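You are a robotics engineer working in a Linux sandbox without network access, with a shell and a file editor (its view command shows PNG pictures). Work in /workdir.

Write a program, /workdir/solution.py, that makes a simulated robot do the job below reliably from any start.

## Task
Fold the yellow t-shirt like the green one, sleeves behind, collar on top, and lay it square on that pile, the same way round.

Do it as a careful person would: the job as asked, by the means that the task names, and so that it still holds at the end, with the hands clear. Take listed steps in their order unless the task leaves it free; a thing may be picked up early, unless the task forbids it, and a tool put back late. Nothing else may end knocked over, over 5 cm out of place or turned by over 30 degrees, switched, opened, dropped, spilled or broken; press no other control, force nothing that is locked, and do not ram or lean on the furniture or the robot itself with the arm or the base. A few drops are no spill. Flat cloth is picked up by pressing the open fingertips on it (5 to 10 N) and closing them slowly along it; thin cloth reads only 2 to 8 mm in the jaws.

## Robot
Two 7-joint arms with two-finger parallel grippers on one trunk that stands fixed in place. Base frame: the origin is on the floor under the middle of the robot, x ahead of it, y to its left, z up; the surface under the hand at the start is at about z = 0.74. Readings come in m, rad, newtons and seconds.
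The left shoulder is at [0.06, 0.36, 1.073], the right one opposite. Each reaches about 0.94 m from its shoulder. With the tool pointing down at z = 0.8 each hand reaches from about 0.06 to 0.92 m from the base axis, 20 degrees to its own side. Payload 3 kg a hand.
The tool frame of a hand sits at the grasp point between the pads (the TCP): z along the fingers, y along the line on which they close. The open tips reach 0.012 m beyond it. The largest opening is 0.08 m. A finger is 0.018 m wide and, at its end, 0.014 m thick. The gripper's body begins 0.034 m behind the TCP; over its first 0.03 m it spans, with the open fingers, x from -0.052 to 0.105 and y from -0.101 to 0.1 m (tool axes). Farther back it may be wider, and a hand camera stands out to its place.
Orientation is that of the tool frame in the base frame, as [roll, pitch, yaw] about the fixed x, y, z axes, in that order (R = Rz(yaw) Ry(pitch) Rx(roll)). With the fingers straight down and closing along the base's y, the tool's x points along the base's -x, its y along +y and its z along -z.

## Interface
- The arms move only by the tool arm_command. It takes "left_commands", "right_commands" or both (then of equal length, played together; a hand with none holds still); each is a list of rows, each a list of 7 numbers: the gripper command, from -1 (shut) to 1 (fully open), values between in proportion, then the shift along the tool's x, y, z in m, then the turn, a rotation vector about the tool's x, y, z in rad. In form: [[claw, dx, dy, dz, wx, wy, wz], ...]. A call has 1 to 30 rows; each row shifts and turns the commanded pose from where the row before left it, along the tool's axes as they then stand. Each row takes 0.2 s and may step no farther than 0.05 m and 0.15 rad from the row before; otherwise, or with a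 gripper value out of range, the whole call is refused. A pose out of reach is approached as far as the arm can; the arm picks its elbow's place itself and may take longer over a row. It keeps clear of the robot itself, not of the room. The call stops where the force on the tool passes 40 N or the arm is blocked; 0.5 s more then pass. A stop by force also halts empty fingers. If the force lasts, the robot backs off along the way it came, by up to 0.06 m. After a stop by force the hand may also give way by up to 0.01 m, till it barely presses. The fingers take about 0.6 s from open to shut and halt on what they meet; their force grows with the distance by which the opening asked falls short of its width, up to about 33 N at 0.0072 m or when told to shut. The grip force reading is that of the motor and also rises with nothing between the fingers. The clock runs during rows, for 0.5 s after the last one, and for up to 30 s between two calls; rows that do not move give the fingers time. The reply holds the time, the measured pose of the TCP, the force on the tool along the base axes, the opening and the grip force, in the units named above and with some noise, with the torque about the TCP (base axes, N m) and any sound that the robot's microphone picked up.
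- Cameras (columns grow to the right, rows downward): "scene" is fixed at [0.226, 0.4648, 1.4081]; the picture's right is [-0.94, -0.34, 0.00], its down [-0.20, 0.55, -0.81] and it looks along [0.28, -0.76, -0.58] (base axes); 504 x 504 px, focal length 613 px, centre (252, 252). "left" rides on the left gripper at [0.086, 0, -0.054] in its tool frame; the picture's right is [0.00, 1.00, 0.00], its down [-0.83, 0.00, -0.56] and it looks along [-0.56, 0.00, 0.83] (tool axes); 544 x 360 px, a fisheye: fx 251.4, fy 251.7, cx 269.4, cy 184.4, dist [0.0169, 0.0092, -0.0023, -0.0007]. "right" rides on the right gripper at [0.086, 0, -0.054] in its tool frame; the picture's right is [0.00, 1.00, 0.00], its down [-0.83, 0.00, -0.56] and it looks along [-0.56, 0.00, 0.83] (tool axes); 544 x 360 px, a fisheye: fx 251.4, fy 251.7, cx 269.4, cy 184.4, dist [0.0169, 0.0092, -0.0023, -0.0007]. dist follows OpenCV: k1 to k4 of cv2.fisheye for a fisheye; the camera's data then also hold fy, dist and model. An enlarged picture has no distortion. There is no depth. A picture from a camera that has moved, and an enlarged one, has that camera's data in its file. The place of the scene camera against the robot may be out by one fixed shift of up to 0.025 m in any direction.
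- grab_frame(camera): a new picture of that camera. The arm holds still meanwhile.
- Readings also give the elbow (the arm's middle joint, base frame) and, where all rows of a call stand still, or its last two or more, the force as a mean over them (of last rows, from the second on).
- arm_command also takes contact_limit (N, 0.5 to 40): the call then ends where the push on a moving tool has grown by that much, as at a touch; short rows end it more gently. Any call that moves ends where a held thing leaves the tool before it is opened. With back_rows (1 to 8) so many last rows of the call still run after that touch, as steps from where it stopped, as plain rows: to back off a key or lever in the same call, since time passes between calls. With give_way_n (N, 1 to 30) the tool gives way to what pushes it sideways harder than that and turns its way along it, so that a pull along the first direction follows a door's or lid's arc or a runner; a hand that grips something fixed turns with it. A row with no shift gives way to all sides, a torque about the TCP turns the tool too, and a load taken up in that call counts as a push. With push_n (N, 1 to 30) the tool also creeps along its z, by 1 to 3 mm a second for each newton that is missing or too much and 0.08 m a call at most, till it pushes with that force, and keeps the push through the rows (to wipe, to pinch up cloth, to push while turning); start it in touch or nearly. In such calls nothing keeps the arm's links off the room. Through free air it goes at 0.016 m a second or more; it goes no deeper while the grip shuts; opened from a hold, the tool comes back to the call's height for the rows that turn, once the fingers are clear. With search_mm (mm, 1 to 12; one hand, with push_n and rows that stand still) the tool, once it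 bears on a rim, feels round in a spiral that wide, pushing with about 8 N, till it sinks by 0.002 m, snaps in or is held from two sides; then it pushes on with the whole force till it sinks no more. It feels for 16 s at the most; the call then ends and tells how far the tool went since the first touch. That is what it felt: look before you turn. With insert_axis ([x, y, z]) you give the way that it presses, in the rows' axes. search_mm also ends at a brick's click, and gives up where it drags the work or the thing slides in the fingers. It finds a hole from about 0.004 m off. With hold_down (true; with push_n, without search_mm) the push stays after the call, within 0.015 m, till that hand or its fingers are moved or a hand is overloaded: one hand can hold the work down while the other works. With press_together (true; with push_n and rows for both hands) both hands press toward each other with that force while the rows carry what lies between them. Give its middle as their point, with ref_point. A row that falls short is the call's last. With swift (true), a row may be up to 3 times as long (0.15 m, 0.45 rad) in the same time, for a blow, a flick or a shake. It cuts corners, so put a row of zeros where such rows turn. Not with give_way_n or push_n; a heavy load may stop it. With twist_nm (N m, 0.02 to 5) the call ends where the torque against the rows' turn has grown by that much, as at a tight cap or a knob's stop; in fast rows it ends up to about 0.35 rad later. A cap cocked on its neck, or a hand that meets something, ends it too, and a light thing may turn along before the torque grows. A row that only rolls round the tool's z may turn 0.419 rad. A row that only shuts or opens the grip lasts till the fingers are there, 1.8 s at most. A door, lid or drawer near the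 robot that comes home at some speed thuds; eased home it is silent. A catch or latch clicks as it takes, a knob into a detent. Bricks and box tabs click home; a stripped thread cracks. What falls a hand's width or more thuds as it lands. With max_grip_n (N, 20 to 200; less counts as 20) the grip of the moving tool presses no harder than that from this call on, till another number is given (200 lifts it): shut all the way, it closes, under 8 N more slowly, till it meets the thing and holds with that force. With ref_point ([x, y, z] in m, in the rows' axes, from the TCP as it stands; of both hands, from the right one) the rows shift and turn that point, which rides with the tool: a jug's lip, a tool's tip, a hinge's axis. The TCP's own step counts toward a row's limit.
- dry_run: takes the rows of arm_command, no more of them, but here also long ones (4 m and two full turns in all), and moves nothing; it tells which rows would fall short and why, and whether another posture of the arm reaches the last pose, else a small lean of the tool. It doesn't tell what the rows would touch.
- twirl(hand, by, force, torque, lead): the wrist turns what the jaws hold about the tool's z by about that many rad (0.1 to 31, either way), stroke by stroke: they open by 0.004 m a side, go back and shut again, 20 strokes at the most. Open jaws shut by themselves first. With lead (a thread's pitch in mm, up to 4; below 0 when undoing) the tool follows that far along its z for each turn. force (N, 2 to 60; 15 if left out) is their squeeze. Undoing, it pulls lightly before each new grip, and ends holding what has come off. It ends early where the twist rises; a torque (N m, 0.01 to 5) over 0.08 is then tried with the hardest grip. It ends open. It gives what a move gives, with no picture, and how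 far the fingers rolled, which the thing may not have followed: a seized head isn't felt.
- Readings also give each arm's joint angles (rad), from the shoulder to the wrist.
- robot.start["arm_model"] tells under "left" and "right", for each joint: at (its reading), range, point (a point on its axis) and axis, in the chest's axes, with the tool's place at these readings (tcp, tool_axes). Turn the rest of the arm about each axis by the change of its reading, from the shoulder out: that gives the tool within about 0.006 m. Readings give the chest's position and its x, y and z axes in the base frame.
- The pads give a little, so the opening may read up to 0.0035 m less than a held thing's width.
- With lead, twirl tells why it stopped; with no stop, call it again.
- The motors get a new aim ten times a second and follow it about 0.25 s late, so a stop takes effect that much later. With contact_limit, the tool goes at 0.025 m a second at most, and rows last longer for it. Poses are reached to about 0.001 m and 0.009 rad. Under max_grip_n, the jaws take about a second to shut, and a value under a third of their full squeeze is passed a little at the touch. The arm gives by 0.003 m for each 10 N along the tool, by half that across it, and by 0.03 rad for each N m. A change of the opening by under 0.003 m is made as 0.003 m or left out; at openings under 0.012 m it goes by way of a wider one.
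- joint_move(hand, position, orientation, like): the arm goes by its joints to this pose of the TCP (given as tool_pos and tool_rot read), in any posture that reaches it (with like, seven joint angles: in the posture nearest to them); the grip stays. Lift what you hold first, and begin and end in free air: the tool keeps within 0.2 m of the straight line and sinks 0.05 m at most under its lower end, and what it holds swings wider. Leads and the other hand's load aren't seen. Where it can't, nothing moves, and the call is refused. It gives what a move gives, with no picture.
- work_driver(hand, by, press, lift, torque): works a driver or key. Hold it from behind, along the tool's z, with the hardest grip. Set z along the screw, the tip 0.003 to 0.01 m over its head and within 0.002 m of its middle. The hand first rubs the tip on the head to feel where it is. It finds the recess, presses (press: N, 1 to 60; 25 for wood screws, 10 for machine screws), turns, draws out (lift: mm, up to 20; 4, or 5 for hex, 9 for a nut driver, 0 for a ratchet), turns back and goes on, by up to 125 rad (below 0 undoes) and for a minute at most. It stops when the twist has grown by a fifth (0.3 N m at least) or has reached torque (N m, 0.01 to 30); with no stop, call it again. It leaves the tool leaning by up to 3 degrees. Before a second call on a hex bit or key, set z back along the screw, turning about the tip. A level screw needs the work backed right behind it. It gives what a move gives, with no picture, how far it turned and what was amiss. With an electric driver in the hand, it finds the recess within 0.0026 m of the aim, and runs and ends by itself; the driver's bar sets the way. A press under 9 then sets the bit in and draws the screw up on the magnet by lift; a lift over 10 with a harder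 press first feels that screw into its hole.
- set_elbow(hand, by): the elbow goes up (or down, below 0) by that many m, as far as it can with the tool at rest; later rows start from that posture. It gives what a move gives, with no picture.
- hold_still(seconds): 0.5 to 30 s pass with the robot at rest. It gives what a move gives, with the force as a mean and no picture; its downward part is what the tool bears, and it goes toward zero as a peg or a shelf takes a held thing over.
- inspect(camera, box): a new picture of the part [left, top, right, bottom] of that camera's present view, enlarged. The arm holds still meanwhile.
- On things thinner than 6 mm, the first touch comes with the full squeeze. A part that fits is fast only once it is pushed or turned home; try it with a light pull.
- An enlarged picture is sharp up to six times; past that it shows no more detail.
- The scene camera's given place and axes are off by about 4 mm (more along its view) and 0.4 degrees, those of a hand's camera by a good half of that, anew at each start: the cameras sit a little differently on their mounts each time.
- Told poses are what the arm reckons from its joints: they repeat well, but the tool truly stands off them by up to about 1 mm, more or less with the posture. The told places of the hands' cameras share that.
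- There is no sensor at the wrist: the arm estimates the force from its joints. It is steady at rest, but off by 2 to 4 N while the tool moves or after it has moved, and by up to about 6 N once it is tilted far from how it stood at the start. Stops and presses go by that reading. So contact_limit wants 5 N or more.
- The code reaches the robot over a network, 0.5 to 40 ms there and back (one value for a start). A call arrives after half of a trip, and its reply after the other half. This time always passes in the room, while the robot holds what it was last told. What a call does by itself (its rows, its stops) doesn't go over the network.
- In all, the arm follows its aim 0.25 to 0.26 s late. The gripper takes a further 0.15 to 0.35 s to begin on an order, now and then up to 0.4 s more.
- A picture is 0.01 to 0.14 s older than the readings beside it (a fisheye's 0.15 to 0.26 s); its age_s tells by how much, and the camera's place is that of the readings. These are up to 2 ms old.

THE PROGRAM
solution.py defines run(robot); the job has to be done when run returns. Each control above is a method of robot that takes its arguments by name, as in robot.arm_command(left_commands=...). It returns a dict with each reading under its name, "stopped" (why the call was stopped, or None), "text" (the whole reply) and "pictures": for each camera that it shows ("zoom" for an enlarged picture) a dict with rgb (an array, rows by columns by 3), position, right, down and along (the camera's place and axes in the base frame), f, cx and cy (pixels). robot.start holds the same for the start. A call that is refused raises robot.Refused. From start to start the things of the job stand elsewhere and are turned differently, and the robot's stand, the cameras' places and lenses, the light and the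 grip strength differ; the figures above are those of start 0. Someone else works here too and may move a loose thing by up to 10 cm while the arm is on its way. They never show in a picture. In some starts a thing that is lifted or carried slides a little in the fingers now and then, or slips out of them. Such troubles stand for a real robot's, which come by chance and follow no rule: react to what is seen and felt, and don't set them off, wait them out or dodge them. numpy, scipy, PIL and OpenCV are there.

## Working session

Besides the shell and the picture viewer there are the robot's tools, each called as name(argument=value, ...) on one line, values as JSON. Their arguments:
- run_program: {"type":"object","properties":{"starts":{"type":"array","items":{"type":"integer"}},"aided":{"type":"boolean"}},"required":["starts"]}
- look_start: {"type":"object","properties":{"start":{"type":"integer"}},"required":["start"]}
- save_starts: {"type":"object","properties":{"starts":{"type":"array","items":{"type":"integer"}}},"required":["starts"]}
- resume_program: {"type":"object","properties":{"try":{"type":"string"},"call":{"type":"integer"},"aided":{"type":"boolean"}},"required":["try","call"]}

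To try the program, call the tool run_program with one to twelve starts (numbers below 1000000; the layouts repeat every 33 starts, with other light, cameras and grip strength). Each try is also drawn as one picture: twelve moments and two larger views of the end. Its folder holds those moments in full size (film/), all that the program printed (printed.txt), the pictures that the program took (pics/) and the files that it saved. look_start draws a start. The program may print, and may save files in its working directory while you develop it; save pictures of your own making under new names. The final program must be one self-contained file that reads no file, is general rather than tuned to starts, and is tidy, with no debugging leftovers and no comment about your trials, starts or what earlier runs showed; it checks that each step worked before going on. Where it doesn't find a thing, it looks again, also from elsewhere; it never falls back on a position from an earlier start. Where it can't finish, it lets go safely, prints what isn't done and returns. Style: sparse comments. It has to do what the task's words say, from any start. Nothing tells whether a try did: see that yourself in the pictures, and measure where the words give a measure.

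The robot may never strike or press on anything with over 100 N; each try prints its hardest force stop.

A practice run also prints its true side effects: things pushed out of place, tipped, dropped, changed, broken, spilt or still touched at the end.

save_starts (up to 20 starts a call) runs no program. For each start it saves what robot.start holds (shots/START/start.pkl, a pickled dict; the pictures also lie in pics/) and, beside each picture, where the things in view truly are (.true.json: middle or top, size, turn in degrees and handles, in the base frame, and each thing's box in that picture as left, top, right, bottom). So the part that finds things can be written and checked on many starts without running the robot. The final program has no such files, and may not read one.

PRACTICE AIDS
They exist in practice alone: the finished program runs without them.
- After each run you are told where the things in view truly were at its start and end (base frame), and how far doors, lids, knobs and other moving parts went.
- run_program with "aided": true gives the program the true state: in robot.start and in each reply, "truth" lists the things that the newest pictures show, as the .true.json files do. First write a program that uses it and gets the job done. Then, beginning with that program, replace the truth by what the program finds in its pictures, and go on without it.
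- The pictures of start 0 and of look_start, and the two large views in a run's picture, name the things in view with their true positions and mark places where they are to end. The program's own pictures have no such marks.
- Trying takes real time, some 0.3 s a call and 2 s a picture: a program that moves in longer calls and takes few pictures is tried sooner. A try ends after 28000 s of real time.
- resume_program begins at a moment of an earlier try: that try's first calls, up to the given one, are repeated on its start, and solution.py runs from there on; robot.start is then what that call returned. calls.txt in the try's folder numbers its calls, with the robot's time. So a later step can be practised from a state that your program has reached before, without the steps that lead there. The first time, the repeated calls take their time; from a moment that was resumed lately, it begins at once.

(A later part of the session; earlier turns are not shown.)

```bash
cd /workdir && sed -n 421,760p dev/sol.py
```

```text
def neckline(pics, F, z=TABLE + 0.004):
    """How plainly the stitches of the deep front neckline show."""
    q = np.stack(np.meshgrid(np.arange(-0.03, 0.11, 0.001), np.arange(-0.09, 0.09, 0.001), indexing="ij"), -1)
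    a = np.linspace(-1.0, 1.0, 41)
    deep, wide, shift, skew = (v[..., None] for v in np.meshgrid(np.arange(50, 73), [49, 54, 59], np.arange(-9, 10, 3), np.arange(-6, 7, 3)))
    rows = np.round(30 + deep - 50 * (1 - np.cos(a)) + skew * np.sin(a)).astype(int)
    columns = np.round(90 + shift + wide * np.sin(a)).astype(int)
    best = 0
    for pic in pics:
        lum = np.log(resample(pic, F.out(q), z)[..., :2].mean(-1).astype(np.float32) + 4)
        dark = cv2.GaussianBlur(lum, (0, 0), 3.5) - cv2.GaussianBlur(lum, (0, 0), 1.0)
        best = max(best, np.percentile(dark[rows, columns], 30, axis=-1).max())
    return best


def rectangle(m):
    """The frame of the smallest rectangle round the mask, along its longer side, and its size."""
    centre, size, angle = cv2.minAreaRect((1000 * outline(m)).astype(np.float32))
    return Frame(np.array(centre) / 1000, np.radians(angle + 90 * (size[1] > size[0]))), np.sort(size)[::-1] / 1000


def pile_frame(m):
    """The frame of a folded shirt, pointing to the end that has the notch of the collar."""
    F, size = rectangle(m)
    if np.abs(size / 2 - PILE).max() > 0.02:
        return None
    s, t = F.into(GRID[m]).T
    notch = [(k * s)[np.abs(np.abs(t) - 0.05) < 0.012].max() - (k * s)[np.abs(t) < 0.012].max() for k in (1, -1)]
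    note("   pile", F.origin, np.degrees(F.angle), size, "notch", np.array(notch))  #D
    F = Frame(F.origin, F.angle + np.pi * (notch[1] > notch[0]))
    return Frame(F.out([0.005, 0]), F.angle)


# ---------------------------------------------------------------- the workplace

class Site:
    """The table's near edge (x) and its edge by the wall (y), the other things on it, and the pile."""

    def __init__(self, g):
        for x, z in ((0.40, 1.22), (0.55, 1.25), (0.48, 1.1)):
            g.hurry({"left": ([x, 0.12, z + 0.03], down()), "right": ([x + 0.02, -0.26, z], down())})
            seen = [colours(g.picture(h, tag="site"), TABLE) for h in HANDS]
            yellow, wood, green = (np.any([s[k] for s in seen], 0) for k in ("yellow", "wood", "green"))
            shirt, pile = biggest(opened(yellow, 3)), biggest(opened(green, 5))
            if area(shirt) > 0.01 and area(pile) > 0.02:
                break
        else:
            raise Trouble("the shirt or the pile is not in view")
        x, y = GRID[:, 0, 0], GRID[0, :, 1]
        bare = opened(seen[0]["wood"] | shirt | pile, 3)
        self.edge = x[biggest((bare[:, (y > -0.15) & (y < 0.35)].mean(1) > 0.6)[:, None])[:, 0]].min()
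        share = (wood & (np.abs(seen[0]["blueness"]) < 0.15) | pile)[(x > self.edge + 0.02) & (x < self.edge + 0.5)].mean(0)
        self.wall = y[biggest(((share > 0.4) | (y > GRID[pile][:, 1].mean()))[:, None])[:, 0]].min()
        other = opened(~seen[0]["wood"] & ~ndimage.binary_dilation(shirt, iterations=12), 4)
        other &= (GRID[..., 0] > self.edge + 0.03) & (GRID[..., 0] < min(self.edge + 0.55, 0.9)) & (GRID[..., 1] > 0.15)
        self.high = GRID[other][:, 1].min(initial=0.5)
        self.pile = Frame(GRID[seen[1]["green"] & pile].mean(0) if area(seen[1]["green"] & pile) > 0.02 else GRID[pile].mean(0), 0)
        self.shirt = GRID[shirt].mean(0)
        self.home = None  # where the pile stood, once it has been slid
        self.line = max(self.edge + 0.16, 0.48)
        note("site", self.edge, self.wall, self.high, self.pile.origin, self.shirt)  #D

    @property
    def low(self):
        return corners(self.pile)[:, 1].max() + 0.012

    def free(self, p, R, width):
        """Whether a hand at this pose is clear of the table, the pile and the wall."""
        finger = width / 2 + 0.035
        hull = p + np.array([[0, finger, -0.02], [0, -finger, -0.02], [0.1, 0, -0.045], [-0.052, 0, -0.055],
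                             *[[a, b, -0.034] for a in (-0.025, 0.025) for b in (-0.1, 0.1)]]) @ R.T
        floor = np.where(off_pile(self.pile, hull[:, :2]) < 0.012, PILE_TOP, TABLE)
        return (hull[:, 2] > floor + 0.003).all() and hull[:, 1].min() > self.wall + 0.01


def over_pile(g, site, shift=(0, 0), z=1.12):
    """Takes the right hand above the pile and returns a close-up of it."""
    c = site.pile.origin + shift
    if g.pos("left")[1] < c[1] + 0.45 or g.pos("left")[2] < 1.0:
        g.hurry({"left": ([0.48, max(c[1] + 0.5, 0.25), 1.2], outward("left"), 1.0)})
    x = np.clip(c[0], 0.45, 0.68)
    near = [0.9, 0.5, -0.9, 1.9, 0.4, 1.2, 1.2] if x > 0.62 else [-0.4, -0.5, 0.5, 2.4, 0.3, 1.2, 1.4]
    g.swing([x, max(c[1] + 0.05, site.wall + 0.2), z], down(-np.pi / 2), -0.3, near)
    box = c + np.array([[a, b] for a in (-0.2, 0.2) for b in (-0.27, 0.2)])
    return g.close_up("right", g.picture("right", tag="pile"), at_height(box, TABLE), "pile")


def find_pile(g, site):
    for shift, z in (((0, 0), 1.12), ((0, 0.08), 1.25), ((0.1, 0.05), 1.25), ((-0.1, 0.05), 1.25)):
        pic = over_pile(g, site, shift, z)
        m = biggest(opened(colours(pic, PILE_TOP - 0.004)["green"], 5))
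        pile = pile_frame(m) if m.any() else None
        if pile:
            site.pile = pile
            step = np.gradient(np.median(colours(pic, TABLE)["blueness"][np.abs(GRID[:, 0, 0] - pile.origin[0]) < 0.1], 0))
            step[np.abs(GRID[0, :, 1] - site.wall) > 0.025] = 0
            if step.max() > 0.03 and pile.origin[1] < site.wall + 0.25:
                site.wall = GRID[0, step.argmax(), 1]
            note("pile", pile.origin, np.degrees(pile.angle), "wall", site.wall, step.max(), [(t["centre"][:2], t["yaw"] + 90) for t in g.robot.grab_frame(camera="right").get("truth") or [] if "folded" in t["name"]])  #D
            return
    raise Trouble("the pile is not in view")


def view(g, site, tag=""):
    """Looks at the shirt with both hands; returns its mask and the close-ups."""
    x, y = site.shirt
    for x, y, z in ((x, y, 1.17), (x, y, 1.27), (0.55, -0.15, 1.27), (0.55, 0.2, 1.27)):
        y = np.clip(y, site.wall + 0.38, 0.25)
        g.hurry({h: ([np.clip(x, 0.48, 0.62), y + SIDE[h] * 0.17, z], outward(h), 1.0) for h in HANDS})
        pics = [g.picture(h, tag=tag) for h in HANDS]
        m = cloth_mask(pics)
        if area(m) > 0.012:
            pics = [g.close_up(h, pic, at_height(outline(m), TABLE), tag) for h, pic in zip(HANDS, pics)]
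            m = cloth_mask(pics)
            site.shirt = GRID[m].mean(0)
            g.log(tag)  #D
            return m, pics
    raise Trouble("the shirt is not in view")


# ---------------------------------------------------------------- handling cloth

def pinch_pose(site, h, p, across, prefer, width=BITE, floor=TABLE):
    """The tool rotation that closes most nearly along `across` at p, or None."""
    p = np.array([*p, floor + 0.016])
    azimuth = heading(p - shoulder(h))
    options = []
    for skew in (0, 0.35, -0.35, 0.7, -0.7, 1.2, -1.2):
        for yaw in heading(across) + skew + np.pi * np.arange(-2.5, 3):
            if -3.5 < SIDE[h] * (yaw - azimuth) < 1.7:
                options += [(3 * abs(skew) + abs(wrap(yaw - prefer)) + 2 * abs(tilt), yaw, tilt)
                            for tilt in (0, 0.12, -0.12, 0.24, -0.24, 0.36, -0.36, 0.48, 0.6)]
    for _, yaw, tilt in sorted(options):
        R = down(yaw, tilt)
        if span(h, p, R) < STRETCH - 0.003 and site.free(p, R, width):
            return R


def pinch(g, spots, width=BITE, top=TABLE + 0.006):
    """Presses the open fingers on {hand: (xy, rotation)} and shuts them; tells whether all hold cloth."""
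    claw = claw_of(width)
    g.hurry({h: ([*p, top + 0.12], R, claw) for h, (p, R) in spots.items()})
    g.route({h: ([*p, top + 0.06],) for h, (p, R) in spots.items()},
            {h: ([*p, top + TIP],) for h, (p, R) in spots.items()} | {"rows": 3}, slack=0.03)
    g.log("  near")  #D
    rows = [[float(c), 0, 0, 0, 0, 0, 0] for c in [claw, *np.linspace(claw, -1, 4)]]
    g.call("arm_command", **{h + "_commands": rows for h in spots}, push_n=6.0)
    g.claw.update({h: -1.0 for h in spots})
    g.log("  shut")  #D
    if all(g.holds(h) for h in spots):
        return True
    release(g, spots)
    return False


def release(g, hands, shift=(0, 0)):
    g.route({h: (None, None, claw_of(0.025)) for h in hands} | {"rows": 2})
    g.route(*[{h: (g.pos(h) + [*shift, rise],) for h in hands} for rise in (0.02, 0.08)], slack=0.03)


def check_hold(g, hands):
    if not all(g.holds(h) for h in hands):
        raise Trouble("the cloth slipped out")


def let_go(g, site):
    """Lays whatever is held on the free part of the table and lifts the open hands."""
    held = [h for h in HANDS if g.holds(h)]
    shut = [h for h in HANDS if g.claw[h] == -1]
    steps = []
    if held and max(g.pos(h)[2] for h in held) > 0.85:
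        mid = np.mean([g.pos(h) for h in held], 0)
        x, y, drop = site.line, (site.low + site.high) / 2, min(g.pos(h)[2] for h in shut) - 0.80
        legs = [{h: (g.pos(h) + [x + dx - mid[0], y - mid[1], dz],) for h in shut} for dx, dz in ((0.1, 0), (-0.08, -drop))]
        steps.append(lambda: g.route(*legs, slack=0.1))
        site.shirt = np.array([x, y])
    steps += [lambda: g.route({h: (None, None, claw_of(0.04)) for h in HANDS} | {"rows": 3}),
              lambda: g.route({h: ([*g.pos(h)[:2], max(g.pos(h)[2], 0.98)],) for h in HANDS}, slack=0.1),
              lambda: g.route({h: (g.pos(h) + [0, 0.08 * SIDE[h] * (SIDE[h] * g.pos(h)[1] < 0.2), 0.05],) for h in HANDS}, slack=0.1)]
    for step in steps:
        try:
            step()
        except Trouble:
            pass


# ---------------------------------------------------------------- from the heap to an open shirt

def tip_spot(site, h, m, rank, inset):
    """Where and how to pinch the point of the outline that ranks highest among those in reach."""
    C, P = outline(m)[::2], GRID[m]
    for tip in C[np.argsort(-rank(C))]:
        way = unit(tip - P[norm(P - tip) < 0.045].mean(0))
        p = tip - inset * way
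        floor = PILE_TOP if off_pile(site.pile, p) < 0.02 else TABLE
        if p[0] > site.edge + 0.015 and reaches(h, [*p, floor + 0.016], down()):
            R = pinch_pose(site, h, p, perp(way), -SIDE[h] * np.pi / 2, 0.05, floor)
            if R is not None:
                return p, R, floor
    raise Trouble("the shirt is out of reach")


def take_tip(g, site, h, m, rank, inset=0.018, thick=0.008):
    p, R, floor = tip_spot(site, h, m, rank, inset)
    return pinch(g, {h: (p, R)}, 0.05, floor + thick)


def string_out(g, site):
    """Shakes out what the left hand holds and draws it along the table."""
    x, y0 = site.line, site.low + 0.06
    y1 = min(y0 + 0.55, site.high - 0.06)
    top, p = TABLE + 0.54, g.pos("left")
    shake = [{"left": ([x, y0 + 0.1, z],), "speed": 0.6} for z in (top - 0.11, top, top - 0.11, top)]
    g.route({"left": (p + 0.12 * UP,)}, {"left": ([x, y0 + 0.1, top], outward("left")), "speed": 0.35}, *shake,
            {"left": ([x, y0, top - 0.03],)}, spin=2.0, slack=0.04)
    check_hold(g, ["left"])
    g.route({"left": ([x, y1 - 0.04, 0.80],), "speed": 0.3},
            {"left": ([x, y1, 0.775],), "right": ([x - 0.03, y1 - 0.42, 1.13], outward("right")), "speed": 0.4}, spin=2.0)
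    site.shirt = np.array([x, y1 - 0.2])


def trail(g, site):
    """The mask of the strung-out shirt and the distance of its points from the left hand."""
    pic = g.picture("right", tag="trail")
    m = cloth_mask([pic])
    if area(m) < 0.008:
        raise Trouble("the shirt is not in view")
    hand = g.pos("left")[:2]
    return cloth_mask([g.close_up("right", pic, at_height(outline(m), TABLE), "trail")]), lambda P: norm(P - hand) * (P[:, 1] < hand[1])


def spread(g, site):
    """Shakes out what both hands hold by its ends and lays it down, drawing it away from the robot."""
    gap, y = norm(g.pos("left") - g.pos("right")) + 0.005, min((site.low + site.high) / 2, site.low + 0.34)
    end = np.clip(site.edge + 0.38, 0.72, 0.8)
    x, top = max(site.line, 0.52), TABLE + 0.35

    def both(x, z, slack=0.0, **pace):
        return {h: ([x, y + SIDE[h] * (gap - slack) / 2, z], outward(h)) for h in HANDS} | pace
    shake = [both(x + 0.05, top - 0.05, 0.08, speed=0.5), both(x - 0.03, top + 0.04, speed=0.6)] * 2
    g.route({h: (g.pos(h) + 0.1 * UP,) for h in HANDS}, both(x, top), *shake, both(end - 0.3, top), speed=0.3, slack=0.04)
    check_hold(g, HANDS)
    g.route(both(end - 0.3, top - 0.05), both(end - 0.04, 0.79), both(end, 0.765), slack=0.03)
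    release(g, HANDS)
    site.shirt = np.array([end - 0.15, y])


def unfold(g, site, m, attempt):
    """What trails farthest behind a held point is a corner; two such corners lie across the shirt."""
    g.tuck_right()
    way = toward(2.1 * attempt - 0.1)
    if not take_tip(g, site, "left", m, lambda C: C @ way, 0.022, 0.017):
        return
    for k in range(4):
        string_out(g, site)
        m, distance = trail(g, site)
        note("length", distance(outline(m)).max())  #D
        if distance(outline(m)).max() > (0.43, 0.43, 0.38, 0.3)[k]:
            break
        release(g, ["left"])
        g.tuck_right()
        if not take_tip(g, site, "left", m, distance):
            return
    for inset in (0.018, 0.028):
        if take_tip(g, site, "right", m, distance, inset):
            return spread(g, site)
        g.hurry({"right": ([site.line - 0.03, g.pos("left")[1] - 0.42, 1.13], outward("right"))})
        m, distance = trail(g, site)
    release(g, ["left"])


# ---------------------------------------------------------------- the side folds

def side_spots(site, m, F, side):
    """The cuff and the hem corner of one side in the pattern's frame, and how far they are out of place."""
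    Q = F.into(GRID[m]) * [1, side]
    found = []
    for q, way, radius in ((CUFF, [-0.1, 1], 0.06), (HEM, [1, 1], 0.08)):
        near = Q[norm(Q - q) < radius]
        if len(near) < 20:
            return None
        found.append(near[np.argmax(near @ way)])
    spots = (np.array(found) + [[0.004, -0.016], [-0.018, -0.006]]) * [1, side]
    P = F.out(spots)
    if P[:, 0].min() < site.edge + 0.012:
        return None
    for order in sorted([(0, 1), (1, 0)], key=lambda o: P[o[1], 1] - P[o[0], 1]):
        poses = {h: (P[i], pinch_pose(site, h, P[i], perp(F.axis), heading(P[1 - i] - P[i]))) for h, i in zip(HANDS, order)}
        if P[order[0], 1] > P[order[1], 1] - 0.08 and all(R is not None for _, R in poses.values()):
            held = {h: np.array([spots[i, 0], abs(spots[i, 1]) - BITE / 2]) for h, i in zip(HANDS, order)}
            return poses, held, norm(np.array(found) - [CUFF, HEM]).max()


def lay(g, site, held, crease):
    """Hangs the shirt by one side and draws it toward the robot till its near fold line lies at x = crease."""
    way = np.sign(held["left"][0] - held["right"][0])
    middle = strip_place(site, way)
    y = {h: middle + way * (held[h][0] - LENGTH / 2) + SIDE[h] * 0.002 for h in HANDS}
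    t = {h: held[h][1] for h in HANDS}

    def pose(touch, slip=0.0, clear=0.0):
        """The shirt lies on the table from its far cuff up to the line `touch`."""
        return {h: ([crease + FOLD - min(touch, t[h]) + slip, y[h], TABLE + 0.025 + clear + max(t[h] - touch, 0)], outward(h)) for h in HANDS}
    first, slip = -CUFF[1], 0.03
    while slip > -0.2 and not all(reaches(h, *v) for h, v in pose(first, slip, 0.02).items()):
        slip -= 0.01
    note("   slip", slip, "middle", middle, "crease", crease)  #D
    x = max((g.pos("left")[0] + g.pos("right")[0]) / 2, 0.5)
    g.route({h: (g.pos(h) + 0.12 * UP,) for h in HANDS}, pose(first, x - crease - FOLD + first, 0.02), pose(first, slip, 0.02),
            speed=0.3, slack=0.03)
    g.log("  hung")  #D
    check_hold(g, HANDS)
    g.route(pose(first, slip), pose(first + 0.06, slip - 0.02), pose(min(t.values()), 0.025), pose(max(t.values()), 0.025), pose(1))
    g.log("  laid")  #D
    site.shirt = np.array([crease + FOLD, middle])
    return -way * np.pi / 2 + np.pi


def fold_over(g, radius, way):
    """Carries what each hand holds along `way` over a fold line at that distance, without pulling on it."""
    check_hold(g, HANDS)
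    legs = [{h: ([*(g.pos(h)[:2] + 2 * r * share * way), TABLE + 0.026 + 0.006 * share + r * rise],
                 turn([*perp(way), 0], 0.35 * share) @ g.aim[h]) for h, r in radius.items()}
            for share, rise in ((0.1, 0.3), (0.3, 0.62), (0.5, 0.75), (0.72, 0.6), (0.92, 0.28), (1, 0))]
    g.route(*legs, speed=0.15)
    g.log("  folded")  #D
    release(g, HANDS, 0.012 * way)


def fold_near_side(g, site, tries):
    """Gets the shirt flat on its front and folds the near side in; returns the heading from neck to hem."""
    holds = 0
    for attempt in tries:
        m, pics = view(g, site, "flat")
        F, score = fit_pattern(m)
        near = 1 if F.axis[1] > 0 else -1
        grips = {k: side_spots(site, m, F, k * near) for k in (1, -1)} if score > 0.2 and area(m) > 0.06 else {}
        grips = {k: v for k, v in grips.items() if v}
```

```bash
cd /workdir && sed -n 761,1068p dev/sol.py; cat dev/rigid.py
```

```text
        note("fit", score, "area", area(m), F.origin, np.degrees(F.angle), "neck", neckline(pics, F), {k: round(v[2], 3) for k, v in grips.items()})  #D
        if not grips or holds > 4 or off_pile(site.pile, GRID[m]).min() == 0 and area(m) < 0.1:
            unfold(g, site, m, attempt)
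            holds = 0
            continue
        front = neckline(pics, F) > 0.025
        side = -1 if front else 1
        if side not in grips or -side in grips and grips[side][2] > grips[-side][2] + 0.035:
            side = -side
        poses, held, error = grips[side]
        way = np.sign(held["left"][0] - held["right"][0])
        back_up = front != (side * near * way > 0)
        crease = max(0.44 - 0.012 * way, site.edge + 0.025)
        cover = area(m & filled(F.out(PATTERN))) / area(filled(F.out(PATTERN)))
        ready = back_up and (cover > 0.85 and error < 0.035 or site.edge > 0.37 and error < 0.05)
        note("  side", side, "back_up", back_up, "cover", cover, "ready", ready, held)  #D
        if not pinch(g, poses):
            continue
        holds += 1
        if back_up and not ready and site.edge <= 0.37:
            crease = max(crease, site.edge + 0.17)
        lay(g, site, held, crease)
        if ready:
            fold_over(g, {h: held[h][1] - FOLD + ROLL for h in HANDS}, np.array([1.0, 0]))
            return way * np.pi / 2
        release(g, HANDS)
    raise Trouble("the shirt would not lie flat")


def fold_line(m, F, side, s):
    """How far the outline lies from the middle line there."""
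    Q = F.into(GRID[m])
    return (side * Q[np.abs(Q[:, 0] - s) < 0.025, 1]).max(initial=0)


def fold_far_side(g, site, angle):
    near = 1 if angle > 0 else -1
    for _ in range(3):
        m, pics = view(g, site, "one")
        F, score = fit_pattern(m, folded(near), angle)
        lines = np.array([fold_line(m, F, near, s) for s in (0.07, 0.22, 0.38)])
        bare, stray = misfit(m, F.out(folded(near)))
        grip = side_spots(site, m, F, -near)
        note("one", score, F.origin, np.degrees(F.angle), "lines", lines, "bare/stray cm2", 1e4 * bare, 1e4 * stray, grip and grip[2])  #D
        if not grip or np.abs(lines - FOLD).max() > 0.022 or bare > 0.0025 or stray > 0.002:
            raise Trouble("the first fold is untidy")
        poses, held, _ = grip
        if pinch(g, poses):
            line = {h: FOLD + (FOLD - np.interp(held[h][0], (0.07, 0.22, 0.38), lines)) / 2 for h in HANDS}
            fold_over(g, {h: held[h][1] + BITE / 4 - line[h] + ROLL for h in HANDS}, near * perp(F.axis))
            site.shirt = F.out([LENGTH / 2, 0])
            return
    raise Trouble("the far side could not be pinched")


def find_strip(g, site, angle):
    """The frame of the strip on its middle line, and its width at the shoulders."""
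    m, pics = view(g, site, "strip")
    F, score = fit_pattern(m, folded(1, -1), angle)
    stations = np.array([0.06, 0.14, 0.22, 0.30, 0.38])
    left, right = (np.array([fold_line(m, F, k, s) for s in stations]) for k in (1, -1))
    slope, offset = np.polyfit(stations, (left - right) / 2, 1)
    F = Frame(F.out([0, offset]), F.angle + slope)
    bare, stray = misfit(m, F.out(folded(1, -1)))
    note("strip", score, F.origin, np.degrees(F.angle), "widths", left + right, "bare/stray cm2", 1e4 * bare, 1e4 * stray)  #D
    if np.abs(left + right - 2 * FOLD).max() > 0.03 or bare > 0.0015 or stray > 0.001:
        raise Trouble("the side folds are untidy")
    return F, left[0] + right[0]


# ---------------------------------------------------------------- sliding the pile

def stroke(g, site, goal, pull):
    """Slides the pile toward the goal with two fingertips on one of its sides; tells whether there was one to use."""
    pile, width = site.pile, 0.07
    need = goal - pile.origin
    for k in sorted(range(4), key=lambda k: -toward(pile.angle + k * np.pi / 2) @ need)[:2]:
        facing = pile.angle + k * np.pi / 2
        normal, depth = toward(facing), PILE[k % 2] + (0.024, 0.017)[k % 2]
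        skew = np.clip(wrap(heading(need) - facing), -0.4, 0.4)
        camera_ahead = pull and (normal[1] > 0.5 or normal[0] < -0.5)
        yaw = (facing + np.pi * camera_ahead + 4.0) % (2 * np.pi) - 4.0
        yaw += 2 * np.pi * (yaw < -2.3)
        R = down(yaw, -0.2 if camera_ahead else -0.38)
        while abs(skew) > 0.02 and (pile.origin - depth * toward(facing + skew) / np.cos(skew))[1] < site.wall + 0.037:
            skew *= 0.8
        way = toward(facing + skew)
        start = pile.origin - depth * way / np.cos(skew)
        start[1] = max(start[1], site.wall + (0.034 if camera_ahead else 0.16))
        length = need @ way
        if length > 0.012 and span("right", [*start, 0.763], R) < STRETCH + 0.012:
            break
    else:
        return False
    note("stroke", k, start, way, length, np.degrees(yaw))  #D
    above = [start[0], max(start[1], site.wall + 0.13), 0.88]
    g.swing(above, R, -0.18, [1.1, 0.7, -1.1, 2.3, 0.9, 0.7, np.clip(-yaw - 0.6, -3, 1.8)])
    g.route({"right": ([*start + [0, 0.02], 0.83], R, claw_of(width))}, speed=0.15)
    g.route({"right": ([*start, 0.81],)}, {"right": ([*start, 0.764],)}, speed=0.05, spin=0.5, contact_limit=12)
    g.log("  down")  #D
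    end = start + way * (length + (depth - PILE[k % 2] - 0.011) / np.cos(skew))
    g.route({"right": ([*end, 0.764],)}, speed=0.07)
    g.log("  slid")  #D
    g.route({"right": ([*end - 0.015 * way, 0.77],)}, {"right": ([*end - 0.015 * way, 0.88],)}, speed=0.2)
    site.pile = Frame(pile.origin + length * way, pile.angle)
    return True


def pair(centre, z, angle, gap, roll=0.0, tilts=(-0.2, -0.2), claw=None):
    """Both hands side by side, facing along `angle`."""
    across = perp(toward(angle))
    return {h: ([*(centre + SIDE[h] * gap / 2 * across), z], turn([*across, 0], roll) @ down(angle - SIDE[h] * np.pi / 2, tilt), claw)
            for h, tilt in zip(HANDS, tilts)}


def facing_pile(pile):
    """The heading of the hands over the pile, and 1 where the collar lies that way."""
    way = 1 if pile.axis[0] > 0 else -1
    return heading(way * pile.axis), way


def doubling(pile, gap):
    """Legs that hang the strip over the pile, lay its lower half, and bring the upper half back over it."""
    angle, way = facing_pile(pile)

    def at(s, height, roll):
        return pair(pile.out([s, 0]), PILE_TOP + height, angle, gap, way * roll, (-0.42, -0.06))
    return ([at(0.04, 0.44, 0)], [at(0.04, 0.41, 0), at(-0.005, 0.37, 0.1), at(-0.13, 0.24, 0.4)],
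            [at(-0.12 + 0.18 * np.sin(a), 0.035 + 0.19 * np.cos(a), 0.4) for a in np.radians([15, 35, 55, 72, 90])])


def strain(site, pile):
    """By how much the hands would be short of reach or of room at a pile in that place."""
    angle, _ = facing_pile(pile)
    poses = [pair(pile.out([s, 0]), PILE_TOP + z, angle, 0.17, roll, (-0.42, -0.06)) for s, z, roll in ((0.04, 0.44, -0.45), (-0.13, 0.24, 0), (0.06, 0.035, 0))]
    return (max(0, *(span("left", *leg["left"][:2]) - STRETCH for leg in poses))
            + max(0, *(site.wall + 0.165 - leg["right"][0][1] for leg in poses)))


def pile_goal(site, obstacle=None):
    """The nearest place for the pile that both hands reach and that is clear of the obstacle's points."""
    here = site.pile

    def cost(shift):
        pile = Frame(here.origin + shift, here.angle)
        over = max(0, min(site.edge + 0.005, corners(here)[:, 0].min()) - corners(pile)[:, 0].min())
        crowd = 0 if obstacle is None else max(0, 0.022 - off_pile(pile, obstacle).min())
        return norm(shift) + 10 * strain(site, pile) + 30 * (over + crowd) + 0.6 * max(0, 0.48 - pile.origin[0])
    return here.origin + min((np.array([a, b]) for a in np.arange(-0.18, 0.061, 0.02) for b in np.arange(0, 0.26, 0.015)), key=cost)


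def strip_place(site, way):
    """The y for the middle of the shirt that leaves room for the pile; way is 1 with the collar toward it."""
    low = max(site.low, corners(Frame(pile_goal(site), site.pile.angle))[:, 1].max() + 0.012)
    return min(low + (0.075 if way > 0 else 0.04) + LENGTH / 2, site.high - 0.015 - LENGTH / 2)


def fetch_pile(g, site, F):
    """Slides the pile into the reach of both hands; tells whether it had to."""
    obstacle = F.out(rim(np.array([[-0.045, 0.1], [LENGTH, 0.1], [LENGTH, -0.1], [-0.045, -0.1]]))[0])
    for k in range(5):
        meant = site.pile
        find_pile(g, site)
        if k == 0 and site.home:
            site.home = Frame(site.home.origin + site.pile.origin - meant.origin, site.home.angle)
        goal = pile_goal(site, obstacle)
        note("goal", goal, "strain", strain(site, site.pile))  #D
        if strain(site, site.pile) < 0.012 or norm(goal - site.pile.origin) < 0.012:
            break
        site.home = site.home or site.pile
        try:
            if not stroke(g, site, goal, True):
                break
        except Trouble:
            g.route({"right": (g.pos("right") + [0, 0.004, 0.1],)}, speed=0.1, slack=0.05)
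    if strain(site, site.pile) > 0.05:
        raise Trouble("the pile could not be brought within reach")


def find_stack(g, site):
    """Close-up and mask of the pile with whatever lies on it."""
    pic = over_pile(g, site, z=1.2)
    seen = colours(pic, PILE_TOP + 0.012)
    return pic, ndimage.binary_fill_holes(biggest(opened(seen["yellow"] | seen["green"], 3)))


def return_pile(g, site):
    """Slides the pile back to where it stood; returns how far from there it ends."""
    def seen():
        m = find_stack(g, site)[1]
        return rectangle(m)[0] if 0.03 < area(m) < 0.07 else None
    if site.home is None:
        return 0.0
    first, before = site.pile, seen()
    for _ in range(4):
        if norm(site.home.origin - site.pile.origin) < 0.02 or not stroke(g, site, site.home.origin, False):
            break
        after = before and seen()
        if after:
            spin = wrap(2 * (after.angle - before.angle)) / 2
            site.pile = Frame(first.origin + after.origin - before.origin, first.angle + spin)
        note("back", site.pile.origin, np.degrees(site.pile.angle), "home", site.home.origin, np.degrees(site.home.angle))  #D
    return norm(site.home.origin - site.pile.origin)


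# ---------------------------------------------------------------- onto the pile

def lift_strip(g, site, angle):
    """Hangs the strip by its shoulders; returns the hands' middle, heading and gap."""
    way = facing_pile(site.pile)[1]
    for _ in range(3):
        F, width = find_strip(g, site, angle)
        facing, gap, centre = heading(way * F.axis), max(width - 0.04, 0.15), F.out([0.02, 0])
        g.hurry(pair(centre, 1.0, facing, gap + 0.12, claw=claw_of(BITE)))
        if pinch(g, {h: (np.array(p[:2]), R) for h, (p, R, _) in pair(centre, 0, facing, gap).items()}):
            break
        g.hurry(pair(centre, 1.0, facing, gap + 0.12))
    else:
        raise Trouble("the shoulders could not be pinched")
    g.route(*[pair(centre + s * F.axis, z, facing, gap + more) for s, z, more in ((0.03, 0.85, 0.004), (0.15, 1.05, 0.012), (0.22, 1.2, 0.018))], speed=0.2, slack=0.03)
    g.log("  hung")  #D
    check_hold(g, HANDS)
    return centre + 0.22 * F.axis, facing, gap + 0.018


def stack(g, site, angle):
    centre, facing, gap = lift_strip(g, site, angle)
    final = facing_pile(site.pile)[0]
    beside = np.array([np.clip(site.pile.origin[0], 0.55, 0.62), site.pile.origin[1] + 0.2])
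    g.route(*[pair(centre + k * (beside - centre), 1.2 + 0.02 * k, facing + k * (final - facing), gap) for k in (0.25, 0.5, 0.75, 1)],
            speed=0.15, spin=0.8, slack=0.03)
    g.log("  turned")  #D
    seen = pile_frame(biggest(opened(np.any([colours(g.picture(h, tag="turned"), PILE_TOP - 0.004)["green"] for h in HANDS], 0), 5)))
    note("  pile seen", seen and seen.origin, site.pile.origin)  #D
    if seen and norm(seen.origin - site.pile.origin) > 0.018:
        if site.home:
            site.home = Frame(site.home.origin + seen.origin - site.pile.origin, site.home.angle)
        site.pile = seen
        if strain(site, seen) > 0.03:
            raise Trouble("the pile was moved out of reach")
    g.swing(g.pos("right"), g.aim["right"], -0.33, [-0.2, -0.1, 0.6, 1.8, 0, 1.3, -1.2])
    g.log("  swung")  #D
    hang, lower, upper = doubling(site.pile, gap)
    g.route(*hang, {"rows": 3}, speed=0.12, spin=0.8, slack=0.03)
    check_hold(g, HANDS)
    g.route(*lower, speed=0.13, slack=0.03)
    g.log("  lower")  #D
    g.route(*upper, speed=0.13, slack=0.03)
    g.log("  upper")  #D
    site.shirt = site.pile.origin
    release(g, HANDS, 0.01 * site.pile.axis)
    g.hurry({"left": (g.pos("left") + [0, 0.2, 0.2],), "right": (g.pos("right") + [0, 0.04, 0.15],)})


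def flaw(g, site):
    """How far the packet's outline is from the pile's, at worst."""
    pic = over_pile(g, site, z=1.2)
    m = cloth_mask([pic], PILE_TOP + 0.012)
    if area(m) < 0.02:
        return 1.0
    Q = site.pile.into(GRID[m])
    edges = np.r_[Q.max(0) - PILE, -Q.min(0) - PILE]
    bare, stray = misfit(m, corners(site.pile), 0.02)
    neck = neckline([pic], Frame(site.pile.out([Q[:, 0].max(), 0]), site.pile.angle + np.pi), PILE_TOP + 0.02)
    note("packet edges", edges, "bare/stray", 1e4 * bare, 1e4 * stray, "neck", neck, [t for t in g.robot.grab_frame(camera="right").get("truth") or [] if "t-shirt" in t["name"]])  #D
    return max(np.abs(edges).max(), 0.03 * (bare > 0.001))


def fold_and_stack(g, site, tries):
    angle = fold_near_side(g, site, tries)
    fold_far_side(g, site, angle)
    fetch_pile(g, site, find_strip(g, site, angle)[0])
    stack(g, site, angle)
    if flaw(g, site) > 0.025:
        return  #D
        raise Trouble("the shirt does not lie square on the pile")


def run(robot):
    g = Rig(robot)
    try:
        site = Site(g)
        find_pile(g, site)
    except Trouble as why:
        print(f"Not done, nothing was touched: {why}.")
        return
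    tries = iter(range(20))
    problem = None
    for _ in range(8):
        try:
            fold_and_stack(g, site, tries)
            problem = None
            break
        except Trouble as why:
            problem = why
            note("TROUBLE", why)  #D
            let_go(g, site)
    try:
        off = return_pile(g, site)
        g.tuck_right()
        g.hurry({h: (None, None, 1.0) for h in HANDS} | {"left": ([0.4, 0.3, 1.2], outward("left"), 1.0)})
        if off > 0.04:
            print(f"Not done: the pile is {100 * off:.0f} cm from where it stood.")
    except Trouble as why:
        let_go(g, site)
        print(f"Not done: the pile may not be back in its place: {why}.")
    g.log("end")  #D
    print(f"Not done: the shirt is not folded on the pile: {problem}." if problem else "The shirt lies folded on the pile.")


def run(robot):
    g = Rig(robot)
    site = Site(g)
    find_pile(g, site)
    heap = GRID[cloth_mask([g.picture("left", tag="heap"), g.picture("right", tag="heap")], 0.77)]
    note("free goal", pile_goal(site), "strip at", strip_place(site, 1), strip_place(site, -1))
    try:
        class F:
            out = staticmethod(lambda q: heap[::20])
        try:
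            fetch_pile(g, site, F)
        except Trouble as e:
            note("TROUBLE", e)
        real = site.pile
        site.pile = Frame(pile_goal(site), real.angle)
        way = 1 if real.origin[0] * 1000 % 2 < 1 else -1
        y = strip_place(site, way)
        crease = max(0.44 - 0.012 * way, site.edge + 0.025)
        F = Frame([crease + FOLD, y - way * LENGTH / 2], way * np.pi / 2)
        site.shirt = F.out([0.2, 0])
        note("dry fold", way, site.pile.origin, F.origin)
        g.hurry({h: ([np.clip(site.shirt[0], 0.48, 0.62), y + SIDE[h] * 0.17, 1.17], outward(h), 1.0) for h in HANDS})
        facing, gap, centre = F.angle, 0.152, F.out([0.02, 0])
        g.hurry(pair(centre, 1.0, facing, gap + 0.12, claw=claw_of(BITE)), pair(centre, 0.86, facing, gap))
        g.log("shoulders")
        g.route(*[pair(centre + s * F.axis, z, facing, gap + more) for s, z, more in ((0.03, 0.87, 0.004), (0.15, 1.05, 0.012), (0.22, 1.2, 0.018))], speed=0.3, slack=0.03)
        centre, gap = centre + 0.22 * F.axis, gap + 0.018
        final = facing_pile(site.pile)[0]
        beside = np.array([np.clip(site.pile.origin[0], 0.55, 0.62), site.pile.origin[1] + 0.2])
        g.route(*[pair(centre + k * (beside - centre), 1.2 + 0.02 * k, facing + k * (final - facing), gap) for k in (0.25, 0.5, 0.75, 1)], speed=0.15, spin=0.8, slack=0.03)
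        g.log("turned")
        note(g.now["right_joint angles"])
        try:
            g.swing(g.pos("right"), g.aim["right"], -0.33, [-0.2, -0.1, 0.6, 1.8, 0, 1.3, -1.2])
        except Trouble as e:
            note("TROUBLE", e)
        g.log("swung")
        hang, lower, upper = doubling(site.pile, gap)
        for leg in hang + lower + upper[:-1]:
            g.route(leg, speed=0.2, slack=0.03)
            g.log("leg")
        g.hurry({"left": (g.pos("left") + [0, 0.2, 0.2],), "right": (g.pos("right") + [0, 0.04, 0.15],)})
        site.pile = real
    except Trouble as e:
        note("TROUBLE", e)
        site.pile = real
        let_go(g, site)
    note("off", return_pile(g, site))
    g.tuck_right()
    g.log("end")
```

```bash
cd /workdir && cat dev/sol.py dev/rigid.py > solution.py && python3 -c "import ast;ast.parse(open('solution.py').read())" && python3 -m pyflakes dev/sol.py 2>/dev/null | head; cat dev/fake.py; cat dev/zv.py dev/pv.py dev/pk.py; ls runs
```

```text
"""Kinematic stand-in for the robot: catches plain coding errors before a real run."""
import sys,pickle,numpy as np,runpy,os,glob
from scipy.spatial.transform import Rotation as Rot
class Fake:
    class Refused(Exception): pass
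    def __init__(s,start,pics=None):
        s.start=pickle.load(open(f'/workdir/shots/{start}/start.pkl','rb'))
        import json
        s.start['truth']=json.load(open(f'/workdir/shots/{start}/pics/000_scene.true.json'))['things']
        s.start['clock']=float(os.environ.get('CLOCK',0)); s.st=dict(s.start); s.pics=pics; s.k=0
    def arm_command(s,swift=False,**kw):
        st=dict(s.st)
        for h in ('left','right'):
            rows=kw.get(h+'_commands')
            if not rows: continue
            assert 1<=len(rows)<=30
            p=np.array(st[h+'_tool_pos']);R=Rot.from_euler('xyz',st[h+'_tool_rot']).as_matrix()
            for r in rows:
                k=3 if swift else 1
                assert abs(r[0])<=1 and np.linalg.norm(r[1:4])<=0.05*k and np.linalg.norm(r[4:])<=0.15*k,r
                p=p+R@r[1:4];R=R@Rot.from_rotvec(r[4:]).as_matrix()
            st[h+'_tool_pos']=p.tolist();st[h+'_tool_rot']=Rot.from_matrix(R).as_euler('xyz').tolist();st[h+'_width']=max(0.004,(r[0]+1)*0.04)
        st['clock']+=0.5+0.2*max(len(kw.get(h+'_commands',[])) for h in ('left','right'))
        s.st=st; return st
    def dry_run(s,**kw): return {'text':'ok'}
    def _pic(s,name):
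        p=pickle.load(open(s.pics[min(s.k,len(s.pics)-1)],'rb')); s.k+=1
        return dict(s.st,pictures={name:p})
    def grab_frame(s,camera): return s._pic(camera)
    def inspect(s,camera,box): return s._pic('zoom')
    def hold_still(s,seconds): return s.st
if __name__=='__main__':
    os.makedirs('/tmp/f',exist_ok=True); os.chdir('/tmp/f'); os.system('rm -f /tmp/f/*')
    runpy.run_path('/workdir/solution.py')['run'](Fake(int(sys.argv[1]),['/workdir/'+f for f in sys.argv[2:]]))
    os.system('grep -v truth log.txt | cut -c1-150')
"""ortho montage of the zoom pictures of runs: zv.py cols width run [run...]"""
from dev.tools import *
import sys
cols,w=int(sys.argv[1]),int(sys.argv[2])
ims=[];lab=[]
for r in sys.argv[3:]:
    pat='*_rz' 
    if ':' in r: r,pat=r.split(':')
    for f in sorted(glob.glob(f'runs/{r}/v{pat}.pkl')):
        p=load(f); im=ortho(p,0.25,0.9,-0.27,0.43,0.7/w,z=0.745)
        ims.append(im[...,::-1].copy()); lab.append(f.split('/')[1].split('start')[1]+' '+f.split('/')[-1][1:-4])
cv2.imwrite('dev/m1.png',mont(ims,cols,w,lab))
"""raw montage of pictures: pv.py cols width glob..."""
from dev.tools import *
import sys
cols,w=int(sys.argv[1]),int(sys.argv[2])
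ims=[];lab=[]
for g in sys.argv[3:]:
  for f in sorted(glob.glob('runs/'+g+'.pkl')):
    im=load(f)['rgb']; n=max(im.shape); c=np.zeros((n,n,3),np.uint8); c[:im.shape[0],:im.shape[1]]=im
    ims.append(cv2.resize(c[...,::-1],(w,w),interpolation=cv2.INTER_AREA)); lab.append(f[5:-4])
cv2.imwrite('dev/m1.png',mont(ims,cols,w,lab))
"""packet close-up: pk.py cx cy z files..."""
from dev.tools import *
import sys
cx,cy,z=map(float,sys.argv[1:4]); ims=[]
for f in sys.argv[4:]:
    im=ortho(load(f),cx-0.16,cx+0.16,cy-0.16,cy+0.16,0.0006,z)[...,::-1].copy()
    a,b=int(0.0945/0.0006),int(0.1145/0.0006); c=im.shape[0]//2
    cv2.rectangle(im,(c-a,c-b),(c+a,c+b),(255,0,0),1); ims.append(im)
cv2.imwrite('dev/m1.png',np.hstack(ims))
003_start4
004_start25
004_start4
004_start6
004_start9
005_start11
005_start16
005_start25
005_start28
005_start4
005_start5
005_start6
005_start9
006_start10
006_start11
006_start13
006_start16
006_start2
006_start25
006_start28
006_start3
006_start4
006_start5
006_start6
006_start9
007_start2
008_start25
009_start25
010_start25
011_start2
012_start25
013_start25
014_start25
014_start8
015_start25
015_start8
016_start12
016_start21
017_start25
018_start0
018_start1
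018_start11
018_start14
018_start17
018_start18
018_start22
018_start25
018_start26
018_start32
018_start7
018_start8
019_start0
019_start11
```

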